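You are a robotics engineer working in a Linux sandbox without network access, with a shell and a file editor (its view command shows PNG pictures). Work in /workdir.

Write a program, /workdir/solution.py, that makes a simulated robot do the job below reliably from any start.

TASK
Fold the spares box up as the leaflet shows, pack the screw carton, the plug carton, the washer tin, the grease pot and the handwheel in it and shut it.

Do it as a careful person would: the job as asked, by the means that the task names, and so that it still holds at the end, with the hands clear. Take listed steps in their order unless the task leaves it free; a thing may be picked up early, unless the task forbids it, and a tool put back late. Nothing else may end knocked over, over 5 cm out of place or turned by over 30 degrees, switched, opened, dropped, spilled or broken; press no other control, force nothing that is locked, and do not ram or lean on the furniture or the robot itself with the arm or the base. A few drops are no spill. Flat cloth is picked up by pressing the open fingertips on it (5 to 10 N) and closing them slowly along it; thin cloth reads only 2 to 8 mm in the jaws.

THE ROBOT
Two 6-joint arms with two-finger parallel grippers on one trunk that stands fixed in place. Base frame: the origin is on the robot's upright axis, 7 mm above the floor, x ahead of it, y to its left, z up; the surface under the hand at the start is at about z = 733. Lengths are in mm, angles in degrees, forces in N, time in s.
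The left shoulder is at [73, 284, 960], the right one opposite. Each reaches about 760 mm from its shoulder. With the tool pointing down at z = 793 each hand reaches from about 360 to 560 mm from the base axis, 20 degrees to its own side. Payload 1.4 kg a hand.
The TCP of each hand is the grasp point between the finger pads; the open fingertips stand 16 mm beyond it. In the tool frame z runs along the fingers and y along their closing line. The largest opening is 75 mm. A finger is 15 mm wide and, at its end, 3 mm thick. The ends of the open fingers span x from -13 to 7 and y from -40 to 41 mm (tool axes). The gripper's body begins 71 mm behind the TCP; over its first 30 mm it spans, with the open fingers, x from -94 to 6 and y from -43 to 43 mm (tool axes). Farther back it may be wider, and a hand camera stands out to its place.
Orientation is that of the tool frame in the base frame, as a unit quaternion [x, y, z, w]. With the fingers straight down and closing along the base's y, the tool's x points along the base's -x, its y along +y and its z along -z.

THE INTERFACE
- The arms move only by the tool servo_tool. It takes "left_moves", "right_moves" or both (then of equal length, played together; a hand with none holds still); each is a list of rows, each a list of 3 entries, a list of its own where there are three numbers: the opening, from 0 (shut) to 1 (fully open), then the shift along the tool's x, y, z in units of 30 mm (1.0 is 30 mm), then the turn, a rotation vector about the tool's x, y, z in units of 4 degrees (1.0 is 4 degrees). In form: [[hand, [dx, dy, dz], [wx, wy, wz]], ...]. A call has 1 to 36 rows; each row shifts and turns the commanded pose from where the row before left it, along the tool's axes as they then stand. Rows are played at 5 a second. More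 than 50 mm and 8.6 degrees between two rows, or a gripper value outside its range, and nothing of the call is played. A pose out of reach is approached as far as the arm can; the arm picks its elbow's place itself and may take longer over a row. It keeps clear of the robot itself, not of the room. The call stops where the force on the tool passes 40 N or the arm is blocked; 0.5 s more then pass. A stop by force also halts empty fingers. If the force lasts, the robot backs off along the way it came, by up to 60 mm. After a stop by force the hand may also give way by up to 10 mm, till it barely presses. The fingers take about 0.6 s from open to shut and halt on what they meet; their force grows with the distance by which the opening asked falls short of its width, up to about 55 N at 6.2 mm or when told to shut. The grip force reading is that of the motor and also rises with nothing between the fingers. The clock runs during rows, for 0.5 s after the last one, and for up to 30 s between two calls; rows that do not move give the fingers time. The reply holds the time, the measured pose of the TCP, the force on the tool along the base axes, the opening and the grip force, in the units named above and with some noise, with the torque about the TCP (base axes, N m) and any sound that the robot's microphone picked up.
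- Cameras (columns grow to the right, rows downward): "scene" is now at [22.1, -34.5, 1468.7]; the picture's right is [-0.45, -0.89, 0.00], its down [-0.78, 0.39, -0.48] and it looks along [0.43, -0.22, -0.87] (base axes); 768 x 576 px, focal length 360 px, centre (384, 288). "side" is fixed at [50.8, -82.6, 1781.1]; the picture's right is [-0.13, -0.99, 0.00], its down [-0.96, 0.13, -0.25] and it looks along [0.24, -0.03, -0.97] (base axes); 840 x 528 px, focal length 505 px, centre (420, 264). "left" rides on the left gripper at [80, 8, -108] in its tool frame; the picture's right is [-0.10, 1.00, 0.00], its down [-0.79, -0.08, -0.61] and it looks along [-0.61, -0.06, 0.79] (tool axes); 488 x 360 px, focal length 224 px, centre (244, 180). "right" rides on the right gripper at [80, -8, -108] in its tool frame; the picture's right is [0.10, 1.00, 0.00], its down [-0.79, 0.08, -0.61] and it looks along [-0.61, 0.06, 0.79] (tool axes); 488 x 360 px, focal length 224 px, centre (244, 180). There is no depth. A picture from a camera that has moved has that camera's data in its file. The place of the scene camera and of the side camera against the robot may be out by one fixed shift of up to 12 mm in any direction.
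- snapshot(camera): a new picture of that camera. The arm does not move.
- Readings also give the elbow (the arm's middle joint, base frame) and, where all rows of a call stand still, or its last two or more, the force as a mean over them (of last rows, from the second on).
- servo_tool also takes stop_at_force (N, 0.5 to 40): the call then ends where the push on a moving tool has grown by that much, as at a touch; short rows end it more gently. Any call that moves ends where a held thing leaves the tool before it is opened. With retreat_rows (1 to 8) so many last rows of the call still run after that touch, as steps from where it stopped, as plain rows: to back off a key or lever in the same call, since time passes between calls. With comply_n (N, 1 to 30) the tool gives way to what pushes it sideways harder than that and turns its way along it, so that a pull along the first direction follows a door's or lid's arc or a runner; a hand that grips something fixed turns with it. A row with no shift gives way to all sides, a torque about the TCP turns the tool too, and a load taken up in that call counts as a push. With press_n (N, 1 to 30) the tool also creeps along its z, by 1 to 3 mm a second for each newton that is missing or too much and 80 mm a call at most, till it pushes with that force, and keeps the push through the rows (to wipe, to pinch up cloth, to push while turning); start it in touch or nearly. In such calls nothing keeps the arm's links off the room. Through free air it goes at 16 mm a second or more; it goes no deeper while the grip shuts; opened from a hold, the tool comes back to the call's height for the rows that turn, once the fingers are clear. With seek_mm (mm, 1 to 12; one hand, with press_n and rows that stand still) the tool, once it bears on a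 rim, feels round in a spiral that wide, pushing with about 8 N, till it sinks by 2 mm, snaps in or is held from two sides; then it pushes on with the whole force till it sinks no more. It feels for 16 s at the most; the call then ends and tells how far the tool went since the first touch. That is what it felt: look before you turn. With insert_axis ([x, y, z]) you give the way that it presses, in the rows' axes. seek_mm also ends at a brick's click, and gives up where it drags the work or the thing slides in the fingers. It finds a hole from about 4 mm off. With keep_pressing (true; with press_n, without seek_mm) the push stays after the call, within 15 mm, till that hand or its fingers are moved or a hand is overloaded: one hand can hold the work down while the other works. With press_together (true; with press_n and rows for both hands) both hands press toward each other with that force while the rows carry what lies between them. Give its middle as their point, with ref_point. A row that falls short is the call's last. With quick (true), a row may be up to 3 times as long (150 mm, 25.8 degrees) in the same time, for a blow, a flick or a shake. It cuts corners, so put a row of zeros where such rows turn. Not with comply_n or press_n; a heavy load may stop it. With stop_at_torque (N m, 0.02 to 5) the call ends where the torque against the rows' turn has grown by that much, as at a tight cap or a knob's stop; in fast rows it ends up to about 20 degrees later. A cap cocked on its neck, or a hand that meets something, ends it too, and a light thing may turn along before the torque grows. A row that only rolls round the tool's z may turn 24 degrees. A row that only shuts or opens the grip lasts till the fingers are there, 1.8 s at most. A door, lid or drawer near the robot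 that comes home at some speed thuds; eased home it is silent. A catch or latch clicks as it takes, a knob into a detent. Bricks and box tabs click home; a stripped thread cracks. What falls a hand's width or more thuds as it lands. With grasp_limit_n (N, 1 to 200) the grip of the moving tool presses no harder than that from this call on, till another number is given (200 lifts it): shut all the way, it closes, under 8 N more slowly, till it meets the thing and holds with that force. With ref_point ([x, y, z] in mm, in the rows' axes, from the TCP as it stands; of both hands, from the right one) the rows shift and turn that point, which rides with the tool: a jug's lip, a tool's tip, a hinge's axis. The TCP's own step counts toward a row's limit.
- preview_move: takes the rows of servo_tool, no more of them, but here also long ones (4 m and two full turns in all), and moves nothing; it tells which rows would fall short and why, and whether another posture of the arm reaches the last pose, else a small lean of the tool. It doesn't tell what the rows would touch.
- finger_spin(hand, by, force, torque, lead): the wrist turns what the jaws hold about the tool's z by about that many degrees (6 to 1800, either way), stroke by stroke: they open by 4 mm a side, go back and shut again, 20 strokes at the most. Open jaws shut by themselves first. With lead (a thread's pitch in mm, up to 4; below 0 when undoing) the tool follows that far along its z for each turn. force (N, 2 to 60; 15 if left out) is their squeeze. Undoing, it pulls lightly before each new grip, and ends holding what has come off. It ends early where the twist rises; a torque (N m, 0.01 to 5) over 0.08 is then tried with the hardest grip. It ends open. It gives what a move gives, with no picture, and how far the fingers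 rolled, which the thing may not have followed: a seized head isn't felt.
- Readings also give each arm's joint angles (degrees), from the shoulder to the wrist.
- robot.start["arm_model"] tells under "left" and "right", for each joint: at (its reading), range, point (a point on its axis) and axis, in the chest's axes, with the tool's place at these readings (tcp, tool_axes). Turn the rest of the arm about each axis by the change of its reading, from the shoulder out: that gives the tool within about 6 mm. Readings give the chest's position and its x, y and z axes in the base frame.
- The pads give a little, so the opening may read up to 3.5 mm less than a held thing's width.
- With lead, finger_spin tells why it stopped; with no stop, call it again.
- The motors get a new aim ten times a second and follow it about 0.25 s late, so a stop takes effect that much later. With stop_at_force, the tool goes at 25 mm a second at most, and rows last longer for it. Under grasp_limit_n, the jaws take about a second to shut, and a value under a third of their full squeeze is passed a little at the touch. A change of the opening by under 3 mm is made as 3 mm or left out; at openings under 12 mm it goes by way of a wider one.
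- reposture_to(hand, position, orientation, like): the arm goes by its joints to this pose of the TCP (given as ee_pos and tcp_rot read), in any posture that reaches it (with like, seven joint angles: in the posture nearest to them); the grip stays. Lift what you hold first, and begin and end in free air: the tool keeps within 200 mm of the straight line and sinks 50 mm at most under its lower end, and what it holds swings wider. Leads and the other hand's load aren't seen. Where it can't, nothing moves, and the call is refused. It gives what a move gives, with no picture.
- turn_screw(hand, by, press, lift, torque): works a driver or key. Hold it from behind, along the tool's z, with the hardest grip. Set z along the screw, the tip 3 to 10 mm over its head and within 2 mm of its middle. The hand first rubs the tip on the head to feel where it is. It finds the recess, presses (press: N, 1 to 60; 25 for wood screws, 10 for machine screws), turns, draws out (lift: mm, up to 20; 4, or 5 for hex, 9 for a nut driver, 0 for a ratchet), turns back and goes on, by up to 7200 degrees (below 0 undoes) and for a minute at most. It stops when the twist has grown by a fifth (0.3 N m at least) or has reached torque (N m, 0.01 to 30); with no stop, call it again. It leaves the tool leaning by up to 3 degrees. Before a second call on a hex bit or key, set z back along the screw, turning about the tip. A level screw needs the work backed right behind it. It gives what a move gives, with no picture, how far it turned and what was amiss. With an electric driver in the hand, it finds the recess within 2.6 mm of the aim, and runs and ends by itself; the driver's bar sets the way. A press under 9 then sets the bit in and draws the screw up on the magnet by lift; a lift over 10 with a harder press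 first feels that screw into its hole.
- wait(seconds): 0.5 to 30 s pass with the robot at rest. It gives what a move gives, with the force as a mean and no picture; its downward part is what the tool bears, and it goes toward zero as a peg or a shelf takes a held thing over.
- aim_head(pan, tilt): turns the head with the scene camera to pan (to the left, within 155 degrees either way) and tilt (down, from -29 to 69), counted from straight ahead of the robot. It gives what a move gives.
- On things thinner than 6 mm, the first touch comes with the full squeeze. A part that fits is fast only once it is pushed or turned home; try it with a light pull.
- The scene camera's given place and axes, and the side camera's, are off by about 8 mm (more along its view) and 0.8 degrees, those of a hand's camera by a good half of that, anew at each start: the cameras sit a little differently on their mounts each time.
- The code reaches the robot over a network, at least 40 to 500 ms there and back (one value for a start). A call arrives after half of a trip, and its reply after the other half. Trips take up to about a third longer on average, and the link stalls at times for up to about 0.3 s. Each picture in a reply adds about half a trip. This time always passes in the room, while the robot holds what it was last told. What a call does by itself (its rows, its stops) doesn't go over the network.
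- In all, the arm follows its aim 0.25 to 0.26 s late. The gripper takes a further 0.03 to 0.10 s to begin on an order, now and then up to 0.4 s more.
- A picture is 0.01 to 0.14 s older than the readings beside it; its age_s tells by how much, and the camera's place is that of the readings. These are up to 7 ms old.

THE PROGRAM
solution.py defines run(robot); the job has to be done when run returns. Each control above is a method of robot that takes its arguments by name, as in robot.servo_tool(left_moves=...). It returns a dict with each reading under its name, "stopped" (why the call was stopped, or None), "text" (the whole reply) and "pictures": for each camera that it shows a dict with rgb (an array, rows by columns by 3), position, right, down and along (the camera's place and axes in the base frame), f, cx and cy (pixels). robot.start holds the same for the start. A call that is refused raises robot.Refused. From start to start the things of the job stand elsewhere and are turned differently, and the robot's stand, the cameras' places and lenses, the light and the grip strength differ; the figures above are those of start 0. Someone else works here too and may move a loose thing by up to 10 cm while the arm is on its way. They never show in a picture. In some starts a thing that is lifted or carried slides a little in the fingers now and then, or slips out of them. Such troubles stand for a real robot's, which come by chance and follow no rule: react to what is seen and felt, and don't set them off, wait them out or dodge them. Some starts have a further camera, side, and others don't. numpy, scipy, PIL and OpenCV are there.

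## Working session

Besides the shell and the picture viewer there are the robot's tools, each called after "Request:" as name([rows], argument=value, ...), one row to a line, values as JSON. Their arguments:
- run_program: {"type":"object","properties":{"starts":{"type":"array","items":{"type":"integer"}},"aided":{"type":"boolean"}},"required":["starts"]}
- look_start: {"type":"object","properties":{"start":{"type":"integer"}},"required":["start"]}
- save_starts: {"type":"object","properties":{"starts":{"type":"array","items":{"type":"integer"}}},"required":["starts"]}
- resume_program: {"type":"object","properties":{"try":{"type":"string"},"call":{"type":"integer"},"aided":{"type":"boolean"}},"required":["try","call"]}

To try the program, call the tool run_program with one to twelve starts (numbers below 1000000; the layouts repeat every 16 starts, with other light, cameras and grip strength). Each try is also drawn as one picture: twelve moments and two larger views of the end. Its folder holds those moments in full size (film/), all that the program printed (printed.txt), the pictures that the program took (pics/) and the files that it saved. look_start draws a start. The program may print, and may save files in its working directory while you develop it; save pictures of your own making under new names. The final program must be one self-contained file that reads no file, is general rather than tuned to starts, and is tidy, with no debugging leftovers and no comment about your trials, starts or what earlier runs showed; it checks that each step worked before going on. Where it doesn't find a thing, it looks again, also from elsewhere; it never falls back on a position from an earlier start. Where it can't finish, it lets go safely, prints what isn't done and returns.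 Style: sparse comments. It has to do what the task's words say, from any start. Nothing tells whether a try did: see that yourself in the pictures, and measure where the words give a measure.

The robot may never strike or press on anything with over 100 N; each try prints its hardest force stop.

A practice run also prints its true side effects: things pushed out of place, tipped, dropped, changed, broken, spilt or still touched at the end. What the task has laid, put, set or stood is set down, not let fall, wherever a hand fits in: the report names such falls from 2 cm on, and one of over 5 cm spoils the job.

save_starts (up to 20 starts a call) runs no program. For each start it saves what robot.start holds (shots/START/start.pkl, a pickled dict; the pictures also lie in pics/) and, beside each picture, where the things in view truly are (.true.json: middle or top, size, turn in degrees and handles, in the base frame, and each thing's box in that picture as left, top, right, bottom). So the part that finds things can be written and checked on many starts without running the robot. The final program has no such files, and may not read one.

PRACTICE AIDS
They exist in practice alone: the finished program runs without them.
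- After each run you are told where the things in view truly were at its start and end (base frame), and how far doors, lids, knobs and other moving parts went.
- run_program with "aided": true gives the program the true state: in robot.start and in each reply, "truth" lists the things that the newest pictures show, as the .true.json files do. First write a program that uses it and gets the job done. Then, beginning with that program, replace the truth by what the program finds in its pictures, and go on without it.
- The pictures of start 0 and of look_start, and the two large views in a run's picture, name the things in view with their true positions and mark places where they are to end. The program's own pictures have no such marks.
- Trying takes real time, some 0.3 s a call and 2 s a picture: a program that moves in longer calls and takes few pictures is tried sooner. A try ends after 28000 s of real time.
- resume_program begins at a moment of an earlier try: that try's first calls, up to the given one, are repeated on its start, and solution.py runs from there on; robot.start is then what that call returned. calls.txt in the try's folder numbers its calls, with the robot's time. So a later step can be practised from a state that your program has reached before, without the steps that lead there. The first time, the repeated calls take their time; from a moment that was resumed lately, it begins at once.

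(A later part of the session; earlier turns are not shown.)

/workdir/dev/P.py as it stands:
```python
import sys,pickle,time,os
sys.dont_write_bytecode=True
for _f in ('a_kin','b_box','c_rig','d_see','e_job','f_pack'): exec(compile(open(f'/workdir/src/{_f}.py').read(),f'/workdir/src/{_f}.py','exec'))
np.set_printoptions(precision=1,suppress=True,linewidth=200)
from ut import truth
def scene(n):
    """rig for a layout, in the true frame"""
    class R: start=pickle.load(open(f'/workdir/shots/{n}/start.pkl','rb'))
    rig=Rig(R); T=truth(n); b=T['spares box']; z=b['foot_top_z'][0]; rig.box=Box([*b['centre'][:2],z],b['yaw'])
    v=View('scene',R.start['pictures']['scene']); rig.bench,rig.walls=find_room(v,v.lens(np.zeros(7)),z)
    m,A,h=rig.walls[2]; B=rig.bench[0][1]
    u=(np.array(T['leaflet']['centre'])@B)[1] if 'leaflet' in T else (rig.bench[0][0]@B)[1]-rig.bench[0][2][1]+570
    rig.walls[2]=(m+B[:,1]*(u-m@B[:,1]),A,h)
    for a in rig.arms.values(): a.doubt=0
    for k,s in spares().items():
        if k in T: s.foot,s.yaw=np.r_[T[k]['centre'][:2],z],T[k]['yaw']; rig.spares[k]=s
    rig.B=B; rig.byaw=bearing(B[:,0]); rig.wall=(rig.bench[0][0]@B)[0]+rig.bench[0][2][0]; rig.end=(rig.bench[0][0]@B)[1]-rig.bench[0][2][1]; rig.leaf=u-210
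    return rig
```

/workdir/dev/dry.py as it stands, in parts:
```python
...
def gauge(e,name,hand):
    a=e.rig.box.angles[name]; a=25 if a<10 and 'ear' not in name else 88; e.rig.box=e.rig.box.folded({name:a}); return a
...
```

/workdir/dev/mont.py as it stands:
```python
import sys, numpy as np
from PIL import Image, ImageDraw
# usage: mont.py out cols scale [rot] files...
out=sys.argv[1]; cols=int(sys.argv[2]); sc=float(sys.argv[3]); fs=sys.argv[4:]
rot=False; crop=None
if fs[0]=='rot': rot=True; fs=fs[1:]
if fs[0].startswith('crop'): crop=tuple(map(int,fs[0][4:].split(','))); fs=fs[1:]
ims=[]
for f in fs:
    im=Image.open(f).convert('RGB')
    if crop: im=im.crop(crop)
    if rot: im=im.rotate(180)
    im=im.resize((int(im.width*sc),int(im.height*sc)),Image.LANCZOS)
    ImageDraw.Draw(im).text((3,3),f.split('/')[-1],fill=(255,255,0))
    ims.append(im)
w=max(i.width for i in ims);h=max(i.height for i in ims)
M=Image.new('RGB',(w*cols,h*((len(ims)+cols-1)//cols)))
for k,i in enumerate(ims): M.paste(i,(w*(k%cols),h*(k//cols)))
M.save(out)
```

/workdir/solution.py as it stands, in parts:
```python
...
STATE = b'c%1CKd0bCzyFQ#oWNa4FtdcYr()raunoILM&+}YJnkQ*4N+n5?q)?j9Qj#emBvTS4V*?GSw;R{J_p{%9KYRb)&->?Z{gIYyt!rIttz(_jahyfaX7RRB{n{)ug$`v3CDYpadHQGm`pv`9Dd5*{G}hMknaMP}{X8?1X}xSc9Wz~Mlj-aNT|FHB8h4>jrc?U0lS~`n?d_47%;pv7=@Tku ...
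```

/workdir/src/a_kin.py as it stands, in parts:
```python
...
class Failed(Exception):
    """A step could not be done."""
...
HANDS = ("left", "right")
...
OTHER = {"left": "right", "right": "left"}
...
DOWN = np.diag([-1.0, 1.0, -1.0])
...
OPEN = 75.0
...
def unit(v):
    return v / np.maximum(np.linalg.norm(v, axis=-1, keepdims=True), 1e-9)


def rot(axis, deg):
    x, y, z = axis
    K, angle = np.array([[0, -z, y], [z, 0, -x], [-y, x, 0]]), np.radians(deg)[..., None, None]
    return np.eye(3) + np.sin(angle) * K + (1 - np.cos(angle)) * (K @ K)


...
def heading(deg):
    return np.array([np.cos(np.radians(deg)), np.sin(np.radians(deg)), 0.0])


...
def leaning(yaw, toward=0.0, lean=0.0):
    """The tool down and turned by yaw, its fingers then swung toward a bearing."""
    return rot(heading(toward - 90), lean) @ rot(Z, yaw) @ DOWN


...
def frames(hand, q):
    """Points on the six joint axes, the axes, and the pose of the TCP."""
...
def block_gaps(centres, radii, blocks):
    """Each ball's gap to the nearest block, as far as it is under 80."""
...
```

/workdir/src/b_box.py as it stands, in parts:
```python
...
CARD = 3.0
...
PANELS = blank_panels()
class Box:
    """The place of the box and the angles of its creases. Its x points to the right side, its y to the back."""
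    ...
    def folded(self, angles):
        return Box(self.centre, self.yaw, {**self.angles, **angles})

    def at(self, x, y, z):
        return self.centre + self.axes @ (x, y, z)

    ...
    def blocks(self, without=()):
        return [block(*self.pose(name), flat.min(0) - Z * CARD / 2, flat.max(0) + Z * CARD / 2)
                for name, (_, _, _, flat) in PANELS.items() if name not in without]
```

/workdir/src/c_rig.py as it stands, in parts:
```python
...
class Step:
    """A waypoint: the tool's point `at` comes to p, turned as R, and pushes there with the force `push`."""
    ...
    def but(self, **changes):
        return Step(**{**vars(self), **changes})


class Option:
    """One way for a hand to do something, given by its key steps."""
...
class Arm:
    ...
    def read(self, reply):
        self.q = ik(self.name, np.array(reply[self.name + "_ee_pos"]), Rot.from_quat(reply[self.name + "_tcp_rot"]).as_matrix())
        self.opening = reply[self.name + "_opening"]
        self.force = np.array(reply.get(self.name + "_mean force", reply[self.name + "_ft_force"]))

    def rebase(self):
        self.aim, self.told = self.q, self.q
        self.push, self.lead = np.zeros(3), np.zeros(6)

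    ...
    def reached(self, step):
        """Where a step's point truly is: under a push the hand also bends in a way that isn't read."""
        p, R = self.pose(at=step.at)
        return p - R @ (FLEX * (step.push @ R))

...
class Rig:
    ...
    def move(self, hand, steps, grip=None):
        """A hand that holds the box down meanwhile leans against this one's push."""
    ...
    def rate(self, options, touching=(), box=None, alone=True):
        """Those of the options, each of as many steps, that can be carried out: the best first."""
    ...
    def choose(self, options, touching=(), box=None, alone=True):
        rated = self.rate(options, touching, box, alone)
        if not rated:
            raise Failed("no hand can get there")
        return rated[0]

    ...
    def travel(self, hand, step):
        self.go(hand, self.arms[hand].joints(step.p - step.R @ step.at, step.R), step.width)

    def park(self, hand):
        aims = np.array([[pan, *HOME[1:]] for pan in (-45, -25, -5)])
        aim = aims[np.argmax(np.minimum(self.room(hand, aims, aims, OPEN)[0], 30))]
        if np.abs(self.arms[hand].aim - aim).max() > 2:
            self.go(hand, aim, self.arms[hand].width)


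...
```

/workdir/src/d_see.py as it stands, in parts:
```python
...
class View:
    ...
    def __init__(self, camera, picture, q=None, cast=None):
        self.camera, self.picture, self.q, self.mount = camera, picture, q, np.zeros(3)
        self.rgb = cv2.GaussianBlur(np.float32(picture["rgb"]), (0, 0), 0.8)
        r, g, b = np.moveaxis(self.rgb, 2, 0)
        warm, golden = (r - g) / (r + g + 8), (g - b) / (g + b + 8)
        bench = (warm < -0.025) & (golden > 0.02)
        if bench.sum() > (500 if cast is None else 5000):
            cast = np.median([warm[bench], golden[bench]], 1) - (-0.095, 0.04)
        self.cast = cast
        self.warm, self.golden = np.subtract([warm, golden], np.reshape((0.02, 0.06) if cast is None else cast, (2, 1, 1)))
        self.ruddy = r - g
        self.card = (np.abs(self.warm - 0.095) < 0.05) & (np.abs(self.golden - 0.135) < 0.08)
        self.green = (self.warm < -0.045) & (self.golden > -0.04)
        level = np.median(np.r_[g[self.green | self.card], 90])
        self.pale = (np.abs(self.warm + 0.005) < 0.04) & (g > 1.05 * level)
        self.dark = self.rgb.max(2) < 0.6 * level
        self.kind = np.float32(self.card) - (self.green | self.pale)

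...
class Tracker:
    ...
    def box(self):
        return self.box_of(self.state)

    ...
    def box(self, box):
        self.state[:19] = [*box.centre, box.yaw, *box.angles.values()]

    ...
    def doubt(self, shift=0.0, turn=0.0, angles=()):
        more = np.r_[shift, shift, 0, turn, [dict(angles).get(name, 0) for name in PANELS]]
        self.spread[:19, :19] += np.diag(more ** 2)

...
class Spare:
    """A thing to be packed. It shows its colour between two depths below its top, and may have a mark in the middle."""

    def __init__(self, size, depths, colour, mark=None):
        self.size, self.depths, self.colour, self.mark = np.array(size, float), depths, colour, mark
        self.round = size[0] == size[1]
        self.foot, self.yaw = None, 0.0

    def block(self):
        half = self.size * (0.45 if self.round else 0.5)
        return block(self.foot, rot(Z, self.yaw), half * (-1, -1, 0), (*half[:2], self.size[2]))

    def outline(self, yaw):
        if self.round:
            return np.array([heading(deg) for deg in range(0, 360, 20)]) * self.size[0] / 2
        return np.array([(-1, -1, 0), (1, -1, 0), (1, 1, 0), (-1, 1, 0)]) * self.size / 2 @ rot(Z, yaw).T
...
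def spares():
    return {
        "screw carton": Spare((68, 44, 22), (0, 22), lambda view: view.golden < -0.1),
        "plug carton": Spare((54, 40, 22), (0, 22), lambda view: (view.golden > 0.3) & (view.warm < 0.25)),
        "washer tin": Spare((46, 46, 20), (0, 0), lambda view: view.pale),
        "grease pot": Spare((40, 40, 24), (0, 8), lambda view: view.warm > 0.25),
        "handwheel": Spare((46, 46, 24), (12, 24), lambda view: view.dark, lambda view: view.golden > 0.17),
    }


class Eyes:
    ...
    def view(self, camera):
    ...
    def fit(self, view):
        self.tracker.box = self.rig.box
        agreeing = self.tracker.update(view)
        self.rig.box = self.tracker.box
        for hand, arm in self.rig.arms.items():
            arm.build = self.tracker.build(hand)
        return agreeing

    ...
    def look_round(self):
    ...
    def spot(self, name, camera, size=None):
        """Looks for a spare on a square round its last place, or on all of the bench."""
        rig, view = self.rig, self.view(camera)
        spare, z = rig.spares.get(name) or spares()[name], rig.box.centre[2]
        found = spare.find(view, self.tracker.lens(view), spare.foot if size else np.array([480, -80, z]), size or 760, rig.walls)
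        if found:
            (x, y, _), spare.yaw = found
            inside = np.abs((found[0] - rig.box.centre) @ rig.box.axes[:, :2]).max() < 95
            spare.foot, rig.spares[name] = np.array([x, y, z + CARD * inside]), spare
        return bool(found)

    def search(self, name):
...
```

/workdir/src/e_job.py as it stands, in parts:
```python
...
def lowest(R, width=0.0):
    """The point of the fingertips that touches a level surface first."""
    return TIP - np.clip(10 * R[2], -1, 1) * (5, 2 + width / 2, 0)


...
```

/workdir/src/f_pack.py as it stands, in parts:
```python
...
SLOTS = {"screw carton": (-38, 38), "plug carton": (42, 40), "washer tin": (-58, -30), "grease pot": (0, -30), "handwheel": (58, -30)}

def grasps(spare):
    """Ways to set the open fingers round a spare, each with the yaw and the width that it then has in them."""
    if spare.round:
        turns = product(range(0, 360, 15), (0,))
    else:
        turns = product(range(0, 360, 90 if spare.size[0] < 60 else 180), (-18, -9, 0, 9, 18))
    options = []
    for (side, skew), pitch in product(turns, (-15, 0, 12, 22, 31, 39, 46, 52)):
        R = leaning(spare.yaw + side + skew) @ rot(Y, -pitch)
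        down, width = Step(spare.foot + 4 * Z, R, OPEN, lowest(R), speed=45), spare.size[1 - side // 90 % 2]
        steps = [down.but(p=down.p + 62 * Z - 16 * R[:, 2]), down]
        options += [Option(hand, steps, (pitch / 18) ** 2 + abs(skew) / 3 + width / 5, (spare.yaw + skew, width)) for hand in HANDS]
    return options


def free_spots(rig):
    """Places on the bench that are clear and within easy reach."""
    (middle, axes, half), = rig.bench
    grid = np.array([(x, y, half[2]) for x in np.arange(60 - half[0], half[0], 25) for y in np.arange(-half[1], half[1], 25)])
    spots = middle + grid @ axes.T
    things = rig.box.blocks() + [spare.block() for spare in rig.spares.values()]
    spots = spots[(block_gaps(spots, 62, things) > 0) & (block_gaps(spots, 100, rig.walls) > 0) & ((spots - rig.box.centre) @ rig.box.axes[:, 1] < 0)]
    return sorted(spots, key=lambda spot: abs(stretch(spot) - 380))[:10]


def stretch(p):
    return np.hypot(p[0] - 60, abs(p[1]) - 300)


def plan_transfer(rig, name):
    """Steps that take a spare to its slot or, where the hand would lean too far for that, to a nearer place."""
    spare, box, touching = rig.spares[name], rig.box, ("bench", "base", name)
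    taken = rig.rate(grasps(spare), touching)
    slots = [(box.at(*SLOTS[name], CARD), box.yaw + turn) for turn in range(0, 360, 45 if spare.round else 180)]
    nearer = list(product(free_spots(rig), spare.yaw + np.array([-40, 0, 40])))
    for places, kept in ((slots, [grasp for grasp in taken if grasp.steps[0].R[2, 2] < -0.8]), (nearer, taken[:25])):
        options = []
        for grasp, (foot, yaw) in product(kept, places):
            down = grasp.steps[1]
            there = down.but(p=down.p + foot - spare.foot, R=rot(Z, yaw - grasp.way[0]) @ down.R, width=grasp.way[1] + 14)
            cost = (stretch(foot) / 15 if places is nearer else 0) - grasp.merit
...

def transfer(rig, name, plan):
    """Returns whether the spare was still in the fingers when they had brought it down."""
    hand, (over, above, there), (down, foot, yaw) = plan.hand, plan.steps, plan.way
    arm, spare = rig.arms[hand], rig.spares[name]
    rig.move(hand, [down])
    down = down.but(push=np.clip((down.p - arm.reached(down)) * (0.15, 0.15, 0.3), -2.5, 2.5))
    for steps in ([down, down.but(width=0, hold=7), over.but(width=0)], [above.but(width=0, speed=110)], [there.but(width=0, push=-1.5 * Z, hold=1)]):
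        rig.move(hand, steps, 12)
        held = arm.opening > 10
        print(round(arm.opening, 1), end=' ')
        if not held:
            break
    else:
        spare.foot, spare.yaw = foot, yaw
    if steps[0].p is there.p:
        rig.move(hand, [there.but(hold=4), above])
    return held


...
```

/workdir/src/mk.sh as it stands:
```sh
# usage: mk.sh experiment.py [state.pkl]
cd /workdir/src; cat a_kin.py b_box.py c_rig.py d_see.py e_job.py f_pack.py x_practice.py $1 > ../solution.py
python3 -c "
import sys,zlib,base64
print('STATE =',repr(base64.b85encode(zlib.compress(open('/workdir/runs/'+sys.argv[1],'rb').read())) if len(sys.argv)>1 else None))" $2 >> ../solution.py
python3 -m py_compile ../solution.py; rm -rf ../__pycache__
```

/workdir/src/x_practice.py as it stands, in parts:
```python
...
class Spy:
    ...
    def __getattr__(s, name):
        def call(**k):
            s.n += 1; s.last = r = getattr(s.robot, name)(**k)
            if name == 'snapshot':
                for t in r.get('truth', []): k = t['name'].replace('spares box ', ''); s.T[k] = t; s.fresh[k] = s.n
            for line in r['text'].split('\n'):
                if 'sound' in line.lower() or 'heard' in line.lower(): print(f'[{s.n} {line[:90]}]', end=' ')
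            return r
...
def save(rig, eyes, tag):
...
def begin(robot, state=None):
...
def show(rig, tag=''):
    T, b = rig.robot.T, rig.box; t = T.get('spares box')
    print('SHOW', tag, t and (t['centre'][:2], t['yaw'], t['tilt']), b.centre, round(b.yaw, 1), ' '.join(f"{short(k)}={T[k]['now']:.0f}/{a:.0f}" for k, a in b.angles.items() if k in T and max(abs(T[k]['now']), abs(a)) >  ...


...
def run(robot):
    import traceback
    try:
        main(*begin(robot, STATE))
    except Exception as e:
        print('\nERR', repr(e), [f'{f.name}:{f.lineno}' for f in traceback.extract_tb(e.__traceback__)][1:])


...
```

```bash
cd /workdir/src; python3 - <<'EOF'
s=open('f_pack.py').read()
a=s.index('def grasps'); b=s.index('def transfer(')
s=s[:a]+'''def grasps(spare):
    """Ways to set the open fingers round a spare, each with the yaw and the width that it then has in them."""
    if spare.round:
        turns = product(range(0, 360, 15), (0,))
    else:
        turns = product(range(0, 360, 90 if spare.size[0] < 60 else 180), (-10, 0, 10))
    options = []
    for (side, skew), pitch in product(turns, (-12, 0, 12, 22, 31)):
        R = leaning(spare.yaw + side + skew) @ rot(Y, -pitch)
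        down, width = Step(spare.foot + 4 * Z, R, OPEN, lowest(R), speed=45), spare.size[1 - side // 90 % 2]
        steps = [down.but(p=down.p + 62 * Z - 16 * R[:, 2]), down]
        options += [Option(hand, steps, (pitch / 18) ** 2 + abs(skew) / 2 + width / 3, (spare.yaw + skew, width)) for hand in HANDS]
    return options


def transfers(rig, name):
    """The ways to take a spare to its slot, the best first."""
    spare, touching, options = rig.spares[name], ("bench", "base", name), []
    for grasp, turn in product(rig.rate(grasps(spare), touching), range(0, 360, 30 if spare.round else 180)):
        (over, down), (yaw, width) = grasp.steps, grasp.way
        there = down.but(p=rig.box.at(*SLOTS[name], CARD + 4), R=rot(Z, rig.box.yaw + turn - yaw) @ down.R, width=width + 14)
        options.append(Option(grasp.hand, [over, there.but(p=there.p + 75 * Z), there], -grasp.merit, down))
    return rig.rate(options, touching)


def stretch(p):
    return np.hypot(p[..., 0] - 60, np.abs(p[..., 1]) - 300)


def plan_draw(rig, name):
    """A fingertip on a spare's top slides it along a clear way: nearer to the robot and away from what is round it."""
    spare, (middle, axes, half) = rig.spares[name], rig.bench[0]
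    things = rig.walls + rig.box.blocks(["base"]) + [other.block() for other in rig.spares.values() if other is not spare]
    goals = np.array([spare.foot + far * heading(way) for far in (40, 80, 120) for way in range(0, 360, 15)])
    gaps = block_gaps(np.linspace(spare.foot, goals, 9) + 10 * Z, spare.size[0] / 2, things)
    clear = (gaps.min(0) >= np.minimum(gaps[0], 12)) & ((goals - middle) @ axes[:, 0] > 70 - half[0])
    costs = np.maximum(stretch(goals), 450) / 4 - block_gaps(goals, 90, rig.walls) / 4 - np.minimum(gaps[-1], 40) / 2
    for cost, goal in sorted(zip(costs[clear], goals[clear]), key=lambda each: each[0])[:12]:
        options = []
        for hand, yaw, pitch, roll in product(HANDS, range(0, 360, 20), (0, 20, 35, 45, 53), (-25, 0, 25)):
            R = rot(Z, yaw) @ rot(X, roll) @ DOWN @ rot(Y, -pitch)
            a, b = (Step(foot + spare.size[2] * Z, R, 0, lowest(R), speed=35) for foot in (spare.foot, goal))
            press, pull = -6 * Z, 2.5 * unit(b.p - a.p) - 6 * Z
            steps = [a.but(p=a.p + 45 * Z - 16 * R[:, 2]), a, a.but(push=press), a.but(push=pull), b.but(push=pull), b.but(push=press), b, b.but(p=b.p + 50 * Z)]
            options.append(Option(hand, steps, (pitch / 18) ** 2 + abs(roll) / 8))
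        with suppress(Failed):
            return rig.choose(options, ("bench", name)), goal
    raise Failed(f"no hand can get at the {name}")


'''+s[b:]
a=s.index('def transfer(')
s=s[:a]+'''def transfer(rig, plan):
    """Returns whether the spare was still in the fingers when they had brought it down."""
    arm, (over, above, there), down = rig.arms[plan.hand], plan.steps, plan.way
    rig.move(arm.name, [down])
    down = down.but(push=np.clip((down.p - arm.reached(down)) * (0.15, 0.15, 0.3), -2.5, 2.5))
    for steps in ([down, down.but(width=0, hold=7), over.but(width=0)], [above.but(width=0, speed=110)]):
        rig.move(arm.name, steps, 12)
        print(round(arm.opening, 1), end=' ')
        if arm.opening < 10:
            return False
    rig.move(arm.name, [there.but(width=0, push=-1.5 * Z, hold=1)])
    held = arm.opening > 10
    rig.move(arm.name, [there.but(hold=4), above])
    return held


def in_slot(rig, name):
    return np.abs((rig.spares[name].foot - rig.box.at(*SLOTS[name], 0)) @ rig.box.axes[:, :2]).max() < 14


def pack(rig, name):
    eyes, spare, seen_by = rig.eyes, rig.spares[name], None
    for _ in range(20):
        plans, before = transfers(rig, name), spare.foot
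        plan, goal = (plans[0], rig.box.at(*SLOTS[name], CARD)) if plans and plans[0].merit > -50 else plan_draw(rig, name)
        rig.park(OTHER[plan.hand])
        rig.travel(plan.hand, plan.steps[0])
        if seen_by != plan.hand:
            if not eyes.spot(name, plan.hand, 240):
                eyes.search(name)
            elif np.linalg.norm(spare.foot - before) < 25:
                seen_by = plan.hand
            print(f'look{plan.hand[0]}', (spare.foot - before)[:2].round(), round(spare.score, 2), end=' ')
            continue
        seen_by, spare.foot = None, goal
        if not plan.way:
            rig.move(plan.hand, plan.steps[1:]); print('drawn', end=' ')
        elif not transfer(rig, plan):
            eyes.search(name)
        else:
            if not eyes.spot(name, plan.hand, 50):
                print('unseen', end=' ')
                eyes.search(name)
            print('at', (spare.foot - goal) @ rig.box.axes, round(spare.score, 2))
            if in_slot(rig, name):
                return
    raise Failed(f"the {name} could not be packed")
'''
open('f_pack.py','w').write(s)
EOF
cat > ../dev/t3.py <<'EOF'
from P import *
UP={k:90 for k in PANELS if 'side' in k or 'ear' in k or k in('front wall','wall top','inner wall')}
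for n in map(int,sys.argv[1:]):
    r=scene(n); t=time.time(); b=r.box
    r.box=Box(r.B@(r.wall-271-50,min((b.centre@r.B)[1],-170 if n not in(0,2) else 0),b.centre[2]),r.byaw+10).folded(UP); print(n,end=' ')
    for k in sorted(r.spares,key=lambda k:stretch(r.spares[k].foot)):
        s=r.spares[k]; print('|',k[0],end=' ')
        for i in range(4):
            P=transfers(r,k)
            if P and P[0].merit>-50: p=P[0]; print('%.0f%s%.0f(%.0f)'%(stretch(s.foot),p.hand[0],np.degrees(np.arccos(-p.steps[0].R[2,2])),p.merit),end=' '); break
            try: p,g=plan_draw(r,k)
            except Failed: print('FAIL',end=' '); break
            print('D%.0f%s%.0f(%.0f)'%(stretch(s.foot),p.hand[0],np.degrees(np.arccos(-p.steps[0].R[2,2])),p.merit),end=' '); s.foot=g
        s.foot=r.box.at(*SLOTS[k],3); s.yaw=r.box.yaw
    print('t%.0f'%(time.time()-t))
EOF
cat > x10.py <<'EOF'


def main(rig, eyes):
    for h in HANDS: rig.park(h)
    eyes.tracker.doubt(3, 1); eyes.look_round()
    for name in sorted(rig.spares, key=lambda k: stretch(rig.spares[k].foot)):
        print(name, end=': ')
        plan, goal = plan_draw(rig, name); before = rig.spares[name].foot
        rig.park(OTHER[plan.hand]); rig.travel(plan.hand, plan.steps[0]); eyes.spot(name, plan.hand, 100); plan, goal = plan_draw(rig, name)
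        rig.park(OTHER[plan.hand]); rig.travel(plan.hand, plan.steps[0]); rig.move(plan.hand, plan.steps[1:]); rig.spares[name].foot = goal; print('draw', (goal - before)[:2].round(), end=' ')
        pack(rig, name)
    save(rig, eyes, 'packed')
EOF
sh mk.sh x10.py 067_start12/front.pkl
cd ../dev; export OMP_NUM_THREADS=1; python3 t3.py 0 1 2 3 4 5 6 7 > /tmp/a & python3 t3.py 8 9 10 11 12 13 14 15 > /tmp/b; wait; cat /tmp/a /tmp/b
```

```text
0 | p 180r12(-44) | g 190r12(-22) | s 273r0(-22) | w 405r12(-24) | h 523r31(-24) t0
1 | s 415r0(-22) | g 549r22(-17) | p 561l22(-24) | w 618l31(-36) | h D704r53(-12) 595r31(-22) t0
2 | g 339r12(-22) | p 360r22(-23) | s 381r0(-22) | w 485r12(-24) | h 530r31(-22) t0
3 | s 453r12(-29) | p 526r31(-39) | g 564r22(-17) | h 605l31(-32) | w D674r45(-8) 563r22(-26) t0
4 | h 480r31(-22) | p 517r22(-23) | s 560l22(-40) | g 585r31(-21) | w D652r45(-7) 532l31(-24) t0
5 | h 483l31(-23) | g 546r31(-21) | p D586r25(-3) 508l31(-36) | w 595l31(-36) | s D682r50(-10) 564r31(-41) t0
6 | s 428r0(-22) | p 469r22(-23) | w 604r31(-34) | g 612r31(-29) | h D688r50(-10) 568r31(-22) t0
7 | s 462r12(-26) | p 570l31(-26) | h 576r31(-45) | w 588l31(-25) | g D655r45(-7) 537r22(-20) t0
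8 | g 395l0(-19) | s 490r12(-26) | w 550l31(-24) | p 577r31(-34) | h 618r31(-33) t0
9 | w 392r12(-21) | s 472r0(-22) | g 539r22(-19) | p 589l31(-45) | h D708r57(-14) 588r31(-22) t0
10 | h 444r31(-22) | g D542r25(-6) 442r22(-20) | w 553l31(-23) | p D584l45(-9) 539l22(-29) | s D628r42(-19) 530r22(-38) t1
11 | h 424r31(-22) | g 484r22(-20) | w 576r31(-34) | p 584r31(-31) | s D642r42(-8) 530r22(-29) t0
12 | s 436r0(-22) | w 518r12(-25) | g 539r22(-18) | h D590r42(-11) 551r31(-22) | p D668r45(-7) 549r31(-30) t0
13 | s 522r12(-28) | p 546r22(-37) | h 574l31(-22) | w 607l31(-35) | g D665r45(-7) 546r22(-20) t0
14 | g 466r12(-15) | s D524r25(-4) 430r0(-22) | w 541r22(-26) | p D635l42(-15) 565l22(-38) | h D684r50(-10) 568r31(-22) t0
15 | w 477r12(-21) | p 566l22(-25) | g 614r31(-21) | h D638l42(-11) 546r31(-22) | s D690r50(-10) 573r22(-31) t0
```

Request:
resume_program(try="067_start12", call=508, aided=true)

```text
start 12: the program ran to its end; ended at 1163 s after 143 calls; force stops 0; side effects: pk wheel was dropped, not set down; handwheel was let fall 6 cm into its place; picture: runs/068_start12/film.png
truly, at the start (base frame, mm): spares box middle [340.0, 34.0, 742.0], turned 44.0 degrees; screw carton middle [490.0, -228.0, 752.0], turned -105.0 degrees; spares box inside top [339.0, 35.0, 744.0], turned 44.0 degrees; plug carton middle [673.0, -34.0, 752.0], turned -43.0 degrees; washer tin middle [559.0, -162.0, 751.0], turned 178.0 degrees; grease pot middle [594.0, -225.0, 753.0], turned -139.0 degrees; handwheel middle [603.0, 69.0, 753.0], turned 52.0 degrees; spares box back wall middle [259.0, 117.0, 742.0], turned to -0.0 degrees (shut 90.0, open 0.0); spares box left front ear middle [332.0, -138.0, 742.0], turned to -0.0 degrees (shut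 90.0, open 0.0); spares box right side middle [430.0, 122.0, 742.0], turned to 0.0 degrees (shut 90.0, open 0.0); spares box right back ear middle [349.0, 205.0, 742.0], turned to 0.0 degrees (shut 90.0, open 0.0); leaflet middle [459.0, 287.0, 888.0], turned -51.0 degrees; spares box left side middle [250.0, -54.0, 742.0], turned to 0.0 degrees (shut 90.0, open 0.0); spares box left back ear middle [169.0, 29.0, 742.0], turned to 0.0 degrees (shut 90.0, open 0.0); spares box front wall middle [421.0, -49.0, 742.0], turned to -0.0 degrees (shut 90.0, open 0.0); spares box lid middle [181.0, 196.0, 742.0], turned to 0.0 degrees (shut 90.0, open 0.0)
truly, at the end (base frame, mm): spares box middle [348.0, 30.0, 742.0], turned 49.0 degrees; screw carton middle [292.0, 24.0, 755.0], turned -131.0 degrees; spares box inside top [346.0, 31.0, 744.0], turned 49.0 degrees; plug carton middle [673.0, -34.0, 752.0], turned -43.0 degrees; washer tin middle [326.0, -34.0, 754.0], turned -57.0 degrees; grease pot middle [362.0, 6.0, 756.0], turned 177.0 degrees; handwheel middle [425.0, 38.0, 756.0], turned 13.0 degrees; spares box wall top middle [414.0, -28.0, 792.0], turned to 79.5 degrees (shut 90.0, open 0.0); spares box inner wall middle [411.0, -26.0, 768.0], turned to 99.5 degrees (shut 90.0, open 0.0); spares box front wall middle [417.0, -30.0, 767.0], turned to 89.5 degrees (shut 90.0, open 0.0); spares box right side middle [414.0, 106.0, 767.0], turned to 90.2 degrees (shut 90.0, open 0.0); spares box left side middle [281.0, -47.0, 767.0], turned to 90.2 degrees (shut 90.0, open 0.0); spares box right back ear middle [344.0, 191.0, 767.0], turned to -41.1 degrees (shut 90.0, open 0.0); spares box back wall middle [260.0, 106.0, 742.0], turned to 0.0 degrees (shut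 90.0, open 0.0); spares box right lid wing middle [250.0, 269.0, 742.0], turned to 0.0 degrees (shut 90.0, open 0.0); leaflet middle [459.0, 287.0, 888.0], turned -51.0 degrees
truly, parts that move: spares box back wall turns from 90 (shut) to 0 (open) degrees: -0 at the start, -0 to -0 on the way, 0 at the end; spares box left front ear turns from 90 (shut) to 0 (open) degrees: -0 at the start, -0 to 89.6 on the way, 89.6 at the end; spares box right side turns from 90 (shut) to 0 (open) degrees: 0 at the start, 0 to 90.2 on the way, 90.2 at the end; spares box right back ear turns from 90 (shut) to 0 (open) degrees: 0 at the start, -41.1 to 0 on the way, -41.1 at the end; spares box left side turns from 90 (shut) to 0 (open) degrees: 0 at the start, 0 to 90.2 on the way, 90.2 at the end; spares box left back ear turns from 90 (shut) to 0 (open) degrees: 0 at the start, -41.6 to 0 on the way, -41.6 at the end; spares box front wall turns from 90 (shut) to 0 (open) degrees: -0 at the start, -0 to 90.5 on the way, 89.5 at the end; spares box lid turns from 90 (shut) to 0 (open) degrees: 0 at the start, 0 to 0 on the way, -0 at the end
screw carton: draw [-29.  27.] lookr [ 69. -58.] 0.9 lookr [ 0. -4.] 0.95 43.4 43.4 at [-0.7  0.8  0. ] 0.94
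washer tin: draw [-82.  -2.] lookr [ 7. -2.] 0.85 44.8 44.8 at [-1.8  5.1  0. ] 0.96
grease pot: draw [-119.   31.] lookr [ 3. -1.] 0.92 38.9 38.9 at [-6.9  3.3  0. ] 0.96
handwheel: draw [ -61. -109.] lookr [-102.   14.] 0.52 lookr [163.  95.] 0.65 lookr [-1. -4.] 0.77 drawn lookr [1. 7.] 0.89 46.2 0.0 lookl [ 2. -6.] 0.8 lookr [-6.  4.] 0.75 lookl [ 8. -3.] 0.76 lookr [-8.  3.] 0.74 lookl [ 7. -3.] 0.75 lookr [-7.  3.] 0.75 lookl [ 8. -3.] 0.75 lookr [-8.  3.] 0.74 lookl [ 7. -3.] 0.74 lookr [-7.  3.] 0.75 lookl [ 7. -3.] 0.75 lookr [-7.  3.] 0.75 lookl [ 7. -3.] 0.74 lookr [-7.  3.] 0.74 
ERR Failed('the handwheel could not be packed') ['main:1456', 'pack:1326']
```

```bash
cd /workdir/runs/068_start12; ls pics | tr '\n' ' '; grep -n -i "stop\|left the" calls.txt | cut -c1-250 | tail; tail -75 calls.txt | head -22 | cut -c1-140
```

```text
571_right.json 571_right.png 575_scene.json 575_scene.png 578_right.json 578_right.png 583_right.json 583_right.png 586_right.json 586_right.png 595_right.json 595_right.png 598_right.json 598_right.png 603_right.json 603_right.png 611_right.json 611_right.png 615_right.json 615_right.png 621_right.json 621_right.png 629_right.json 629_right.png 632_right.json 632_right.png 639_right.json 639_right.png 642_right.json 642_right.png 645_scene.json 645_scene.png 648_right.json 648_right.png 654_right.json 654_right.png 662_scene.json 662_scene.png 665_left.json 665_left.png 669_right.json 669_right.png 673_left.json 673_left.png 677_right.json 677_right.png 681_left.json 681_left.png 685_right.json 685_right.png 690_left.json 690_left.png 694_right.json 694_right.png 698_left.json 698_left.png 702_right.json 702_right.png 706_left.json 706_left.png 710_right.json 710_right.png 715_left.json 715_left.png 719_right.json 719_right.png 577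 993.5 s servo_tool
578 994.8 s wait
579 995.0 s snapshot
580 1000.4 s servo_tool
581 1001.6 s wait
582 1001.8 s snapshot
583 1003.1 s servo_tool
584 1011.0 s servo_tool
585 1012.8 s servo_tool
586 1014.8 s servo_tool
587 1016.1 s wait
588 1016.3 s snapshot
589 1017.5 s servo_tool
590 1020.0 s servo_tool
591 1026.4 s servo_tool
592 1029.6 s servo_tool
593 1031.8 s servo_tool
594 1035.6 s servo_tool
595 1036.8 s wait
596 1037.1 s snapshot
597 1040.8 s servo_tool
598 1042.1 s wait
```

```bash
cd /workdir/runs/068_start12/pics; python3 ../../../dev/mont.py /workdir/v/m.png 4 0.75 632_right.png 639_right.png 642_right.png 645_scene.png 654_right.png 662_scene.png 665_left.png 669_right.png; cat 639_right.json | head -c 600
```

```text
{"position": [484.6, -163.9, 886.6], "right": [-0.9081, 0.4187, -0.008], "down": [0.1617, 0.3682, 0.9156], "along": [0.3864, 0.8301, -0.4021], "f": 223.6, "cx": 244.0, "cy": 180.0, "age_s": 0.031}
```

View /workdir/v/m.png

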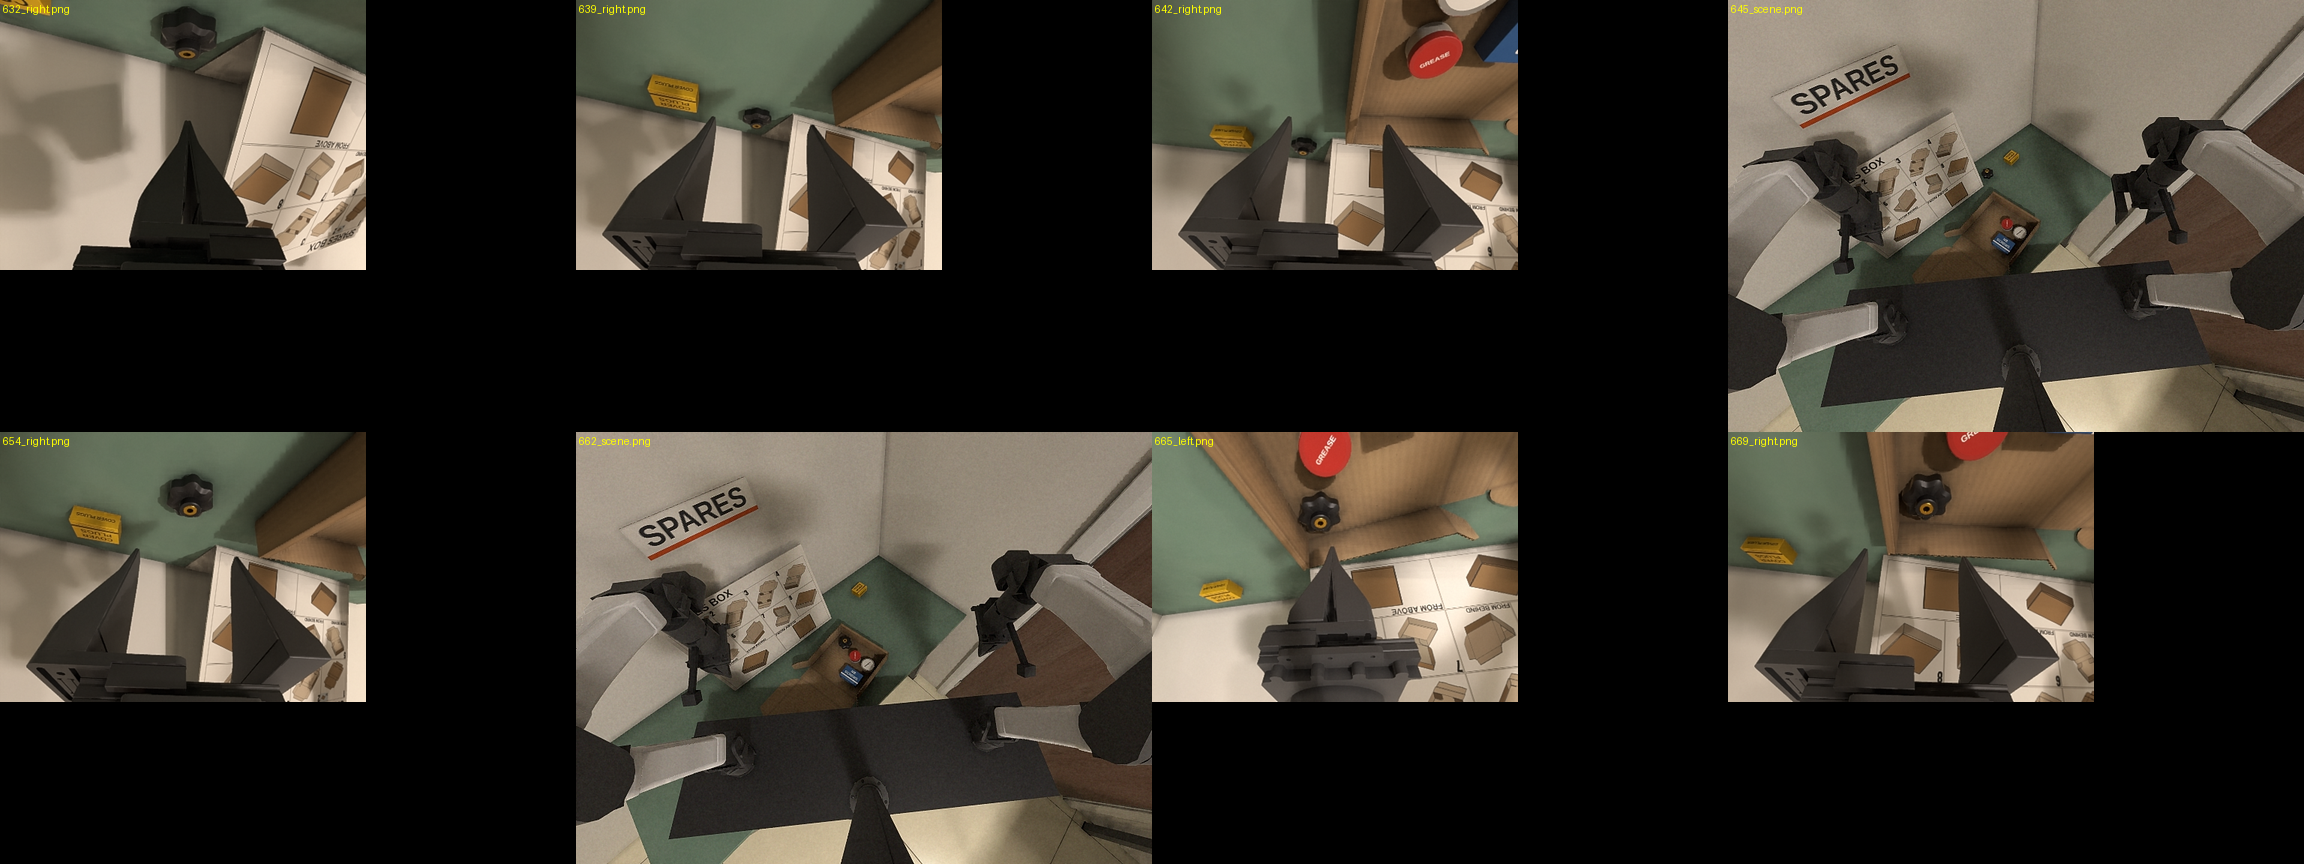

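```bash
cd /workdir/src; python3 - <<'EOF'
s=open('d_see.py').read()
s=s.replace('''        self.dark = self.rgb.max(2) < 0.6 * level
''','''        patches = cv2.connectedComponents(np.uint8(self.rgb.max(2) < 0.6 * level))[1]
        self.dark = ~np.isin(patches, [0, *patches[-1]])
''')
s=s.replace('''    """A thing to be packed. It shows its colour between two depths below its top, and may have a mark in the middle."""

    def __init__(self, size, depths, colour, mark=None):
        self.size, self.depths, self.colour, self.mark = np.array(size, float), depths, colour, mark
''','''    """A thing to be packed. It shows its colour between two depths below its top, and may have a mark in the middle.

    One with a hub, given by its width and the height of its foot, is held by that."""

    def __init__(self, size, depths, colour, mark=None, hub=None):
        self.size, self.depths, self.colour, self.mark, self.hub = np.array(size, float), depths, colour, mark, hub
''')
s=s.replace("lambda view: view.golden > 0.17),","lambda view: view.golden > 0.17, (18, 12)),")
s=s.replace('''        spare, z = rig.spares.get(name) or spares()[name], rig.box.centre[2]
''','''        spare, z = rig.spares.get(name) or spares()[name], rig.box.centre[2]
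        self.tracker.doubt(1, 0.4)
        self.fit(view)
''')
open('d_see.py','w').write(s)
s=open('f_pack.py').read()
s=s.replace('''        down, width = Step(spare.foot + 4 * Z, R, OPEN, lowest(R), speed=45), spare.size[1 - side // 90 % 2]
''','''        width, height = spare.hub or (spare.size[1 - side // 90 % 2], 0)
        down = Step(spare.foot + height * Z, R, min(1.35 * width + 11, OPEN), lowest(R), speed=45)
''')
s=s.replace("rig.box.at(*SLOTS[name], CARD + 4), R","rig.box.at(*SLOTS[name], CARD) + down.p - spare.foot, R")
s=s.replace("down.p + 62 * Z - 16","down.p + 60 * Z - 16").replace("there.p + 75 * Z","there.p + 72 * Z")
s=s.replace('''np.clip((down.p - arm.reached(down)) * (0.15, 0.15, 0.3), -2.5, 2.5))
    for steps in ([down, down.but(width=0, hold=7), over.but(width=0)], [above.but(width=0, speed=110)]):
        rig.move(arm.name, steps, 12)''','''np.clip(0.15 * (down.p - arm.reached(down)), -2, 2) - 2 * Z)
    for steps in ([down, down.but(width=0, hold=7), over.but(width=0)], [above.but(width=0, speed=110)]):
        rig.move(arm.name, steps, grip)''')
s=s.replace("def transfer(rig, plan):","def transfer(rig, plan, grip):")
s=s.replace("Step(foot + spare.size[2] * Z, R, 0, lowest(R), speed=35)","Step(foot + spare.size[2] * Z + R[:, 2] * (6, 6, 0), R, 0, lowest(R), speed=35)")
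s=s.replace('''def plan_draw(rig, name):''','''def draws(rig, name):''').replace('''            options.append(Option(hand, steps, (pitch / 18) ** 2 + abs(roll) / 8))
        with suppress(Failed):
            return rig.choose(options, ("bench", name)), goal
    raise Failed(f"no hand can get at the {name}")''','''            options.append(Option(hand, steps, (pitch / 18) ** 2 + abs(roll) / 8, goal))
        rated = rig.rate(options, ("bench", name))
        if rated:
            return rated
    raise Failed(f"no hand can get at the {name}")''')
s=s.replace("    return rig.rate(options, touching)\n","    return [option for option in rig.rate(options, touching) if option.merit > -50]\n")
a=s.index('def pack(')
s=s[:a]+'''def pack(rig, name):
    eyes, spare, seen_by = rig.eyes, rig.spares[name], None
    for _ in range(24):
        lifts, before = transfers(rig, name), spare.foot
        plan = max(lifts or draws(rig, name), key=lambda option: option.merit + 12 * (option.hand == seen_by))
        rig.park(OTHER[plan.hand])
        rig.travel(plan.hand, plan.steps[0])
        if not seen_by:
            if not eyes.spot(name, plan.hand, 260):
                print('unseen', end=' ')
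                eyes.search(name)
            elif np.linalg.norm(spare.foot - before) < 25:
                seen_by = plan.hand
            print(f'look{plan.hand[0]}', (spare.foot - before)[:2].round(), round(spare.score, 2), end=' ')
            continue
        seen_by = None
        if not lifts:
            rig.move(plan.hand, plan.steps[1:]); print('drawn', end=' ')
            spare.foot = plan.way
        elif transfer(rig, plan, 30 if spare.hub else 12):
            spare.foot = rig.box.at(*SLOTS[name], CARD)
            if not eyes.spot(name, plan.hand, 50):
                print('unseen', end=' ')
                eyes.search(name)
            print('at', (spare.foot - rig.box.at(*SLOTS[name], CARD)) @ rig.box.axes, round(spare.score, 2))
            if in_slot(rig, name):
                return
        else:
            eyes.search(name)
    raise Failed(f"the {name} could not be packed")
'''
open('f_pack.py','w').write(s)
EOF
cat > x10.py <<'EOF'


def main(rig, eyes):
    for a in rig.arms.values(): a.read(rig.robot.wait(seconds=0.5)); a.rebase(); a.width = a.opening
    for h in HANDS: rig.park(h)
    eyes.tracker.doubt(3, 1); eyes.look_round()
    for name in ('handwheel', 'plug carton'):
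        print(name, end=': ')
        pack(rig, name)
    save(rig, eyes, 'packed')
EOF
sh mk.sh x10.py 067_start12/front.pkl; tail -1 ../runs/068_start12/calls.txt
```

```text
651 1163.2 s snapshot
```

```bash
cd /workdir/src; python3 - <<'EOF'
s=open('x_practice.py').read()
s=s.replace('''    try:
        main(*begin(robot, STATE))
    except Exception as e:
''','''    rig, eyes = begin(robot, STATE)
    try:
        main(rig, eyes)
    except Exception as e:
        save(rig, eyes, 'err')
''')
s=s.replace('''            for line in r['text']''','''            if r.get('stopped'): print(f'[{s.n} STOP {r["stopped"][:110]}]', end=' ')
            for line in r['text']''')
open('x_practice.py','w').write(s)
EOF
cat > x10.py <<'EOF'


def main(rig, eyes):
    for h, a in rig.arms.items():
        a.read(rig.robot.wait(seconds=0.5)); a.rebase(); a.width = a.opening
        p, R = frames(h, a.q)[2:]; r = rig.robot.reposture_to(hand=h, position=list(p), orientation=list(Rot.from_matrix(R).as_quat())); a.read(r); print((a.q - a.told).round(2).tolist(), r['text'][:150])
    for h in HANDS: rig.park(h)
    eyes.tracker.doubt(3, 1); eyes.look_round()
    for h, a in rig.arms.items(): print((a.q - a.aim).round(2).tolist())
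    for name in ('handwheel', 'plug carton'):
        print(name, end=': ')
        pack(rig, name)
    save(rig, eyes, 'packed')
EOF
sh mk.sh x10.py 067_start12/front.pkl
```

```text
(no output)
```

Request:
resume_program(try="068_start12", call=651, aided=true)

```text
start 12: the program ran to its end; ended at 1173 s after 8 calls; force stops 0; side effects: pk wheel on the floor; pk wheel was dropped, not set down; picture: runs/069_start12/film.png
truly, at the start (base frame, mm): spares box middle [340.0, 34.0, 742.0], turned 44.0 degrees; screw carton middle [490.0, -228.0, 752.0], turned -105.0 degrees; spares box inside top [339.0, 35.0, 744.0], turned 44.0 degrees; plug carton middle [673.0, -34.0, 752.0], turned -43.0 degrees; washer tin middle [559.0, -162.0, 751.0], turned 178.0 degrees; grease pot middle [594.0, -225.0, 753.0], turned -139.0 degrees; handwheel middle [603.0, 69.0, 753.0], turned 52.0 degrees; spares box back wall middle [259.0, 117.0, 742.0], turned to -0.0 degrees (shut 90.0, open 0.0); spares box left front ear middle [332.0, -138.0, 742.0], turned to -0.0 degrees (shut 90.0, open 0.0); spares box right side middle [430.0, 122.0, 742.0], turned to 0.0 degrees (shut 90.0, open 0.0); spares box right back ear middle [349.0, 205.0, 742.0], turned to 0.0 degrees (shut 90.0, open 0.0); leaflet middle [459.0, 287.0, 888.0], turned -51.0 degrees; spares box left side middle [250.0, -54.0, 742.0], turned to 0.0 degrees (shut 90.0, open 0.0); spares box left back ear middle [169.0, 29.0, 742.0], turned to 0.0 degrees (shut 90.0, open 0.0); spares box front wall middle [421.0, -49.0, 742.0], turned to -0.0 degrees (shut 90.0, open 0.0); spares box lid middle [181.0, 196.0, 742.0], turned to 0.0 degrees (shut 90.0, open 0.0)
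truly, at the end (base frame, mm): spares box middle [348.0, 30.0, 742.0], turned 49.0 degrees; screw carton middle [292.0, 24.0, 755.0], turned -131.0 degrees; spares box inside top [346.0, 31.0, 744.0], turned 49.0 degrees; plug carton middle [673.0, -34.0, 752.0], turned -43.0 degrees; washer tin middle [326.0, -34.0, 754.0], turned -57.0 degrees; grease pot middle [363.0, 6.0, 756.0], turned -180.0 degrees; handwheel middle [141.0, -304.0, 13.0], turned -31.0 degrees; spares box right lid wing middle [250.0, 269.0, 742.0], turned to 0.0 degrees (shut 90.0, open 0.0); leaflet middle [459.0, 287.0, 888.0], turned -51.0 degrees; spares box right back ear middle [344.0, 191.0, 767.0], turned to -41.1 degrees (shut 90.0, open 0.0); spares box lid middle [176.0, 179.0, 742.0], turned to -0.0 degrees (shut 90.0, open 0.0); spares box back wall middle [260.0, 106.0, 742.0], turned to 0.0 degrees (shut 90.0, open 0.0); spares box right side middle [414.0, 106.0, 767.0], turned to 90.2 degrees (shut 90.0, open 0.0); spares box left side middle [281.0, -47.0, 767.0], turned to 90.2 degrees (shut 90.0, open 0.0); spares box left lid wing middle [97.0, 93.0, 742.0], turned to 0.0 degrees (shut 90.0, open 0.0); spares box left back ear middle [187.0, 11.0, 767.0], turned to -41.6 degrees (shut 90.0, open 0.0)
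truly, parts that move: spares box back wall turns from 90 (shut) to 0 (open) degrees: -0 at the start, -0 to -0 on the way, 0 at the end; spares box left front ear turns from 90 (shut) to 0 (open) degrees: -0 at the start, -0 to -0 on the way, -0 at the end; spares box right side turns from 90 (shut) to 0 (open) degrees: 0 at the start, 0 to 90.2 on the way, 90.2 at the end; spares box right back ear turns from 90 (shut) to 0 (open) degrees: 0 at the start, -41.1 to 0 on the way, -41.1 at the end; spares box left side turns from 90 (shut) to 0 (open) degrees: 0 at the start, 0 to 90.2 on the way, 90.2 at the end; spares box left back ear turns from 90 (shut) to 0 (open) degrees: 0 at the start, -41.6 to 0 on the way, -41.6 at the end; spares box front wall turns from 90 (shut) to 0 (open) degrees: -0 at the start, -0 to 89.5 on the way, 89.5 at the end; spares box lid turns from 90 (shut) to 0 (open) degrees: 0 at the start, 0 to 0 on the way, -0 at the end
[0.15, 0.12, -0.11, -0.01, -0.0, 0.04] t: 1164.7
left_ee_pos: [252.4, 319.0, 959.1]
left_tcp_rot: [-0.04, 0.999, 0.016, -0.014]
left_ft_force: [-0.8, 0.8, -0.7]
left_ft_torque: [0.0, -0.03,
[-0.06, 0.07, -0.17, 0.13, 0.1, 0.02] t: 1166.9
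left_ee_pos: [252.3, 319.2, 959.1]
left_tcp_rot: [-0.04, 0.999, 0.016, -0.014]
left_ft_force: [1.2, -0.2, 0.5]
left_ft_torque: [-0.01, -0.03
[-0.1, -0.43, 0.16, -0.29, -0.26, -0.28]
[0.33, -0.21, -0.04, -0.1, 0.22, 0.6]
handwheel: <err@8>

ERR Failed('no hand can get at the handwheel') ['main:1470', 'pack:1311', 'draws:1284']
```

```bash
cd /workdir/src; cat > x10.py <<'EOF'


def main(rig, eyes):
    for h in HANDS: rig.park(h)
    eyes.tracker.doubt(3, 1); eyes.look_round()
    for name in sorted(rig.spares, key=lambda k: stretch(rig.spares[k].foot)):
        print(name, end=': ')
        pack(rig, name)
    for h in HANDS: rig.park(h)
    eyes.gauge('lid', 'left'); show(rig)
    save(rig, eyes, 'packed')
EOF
sh mk.sh x10.py 067_start12/front.pkl
```

```text
(no output)
```

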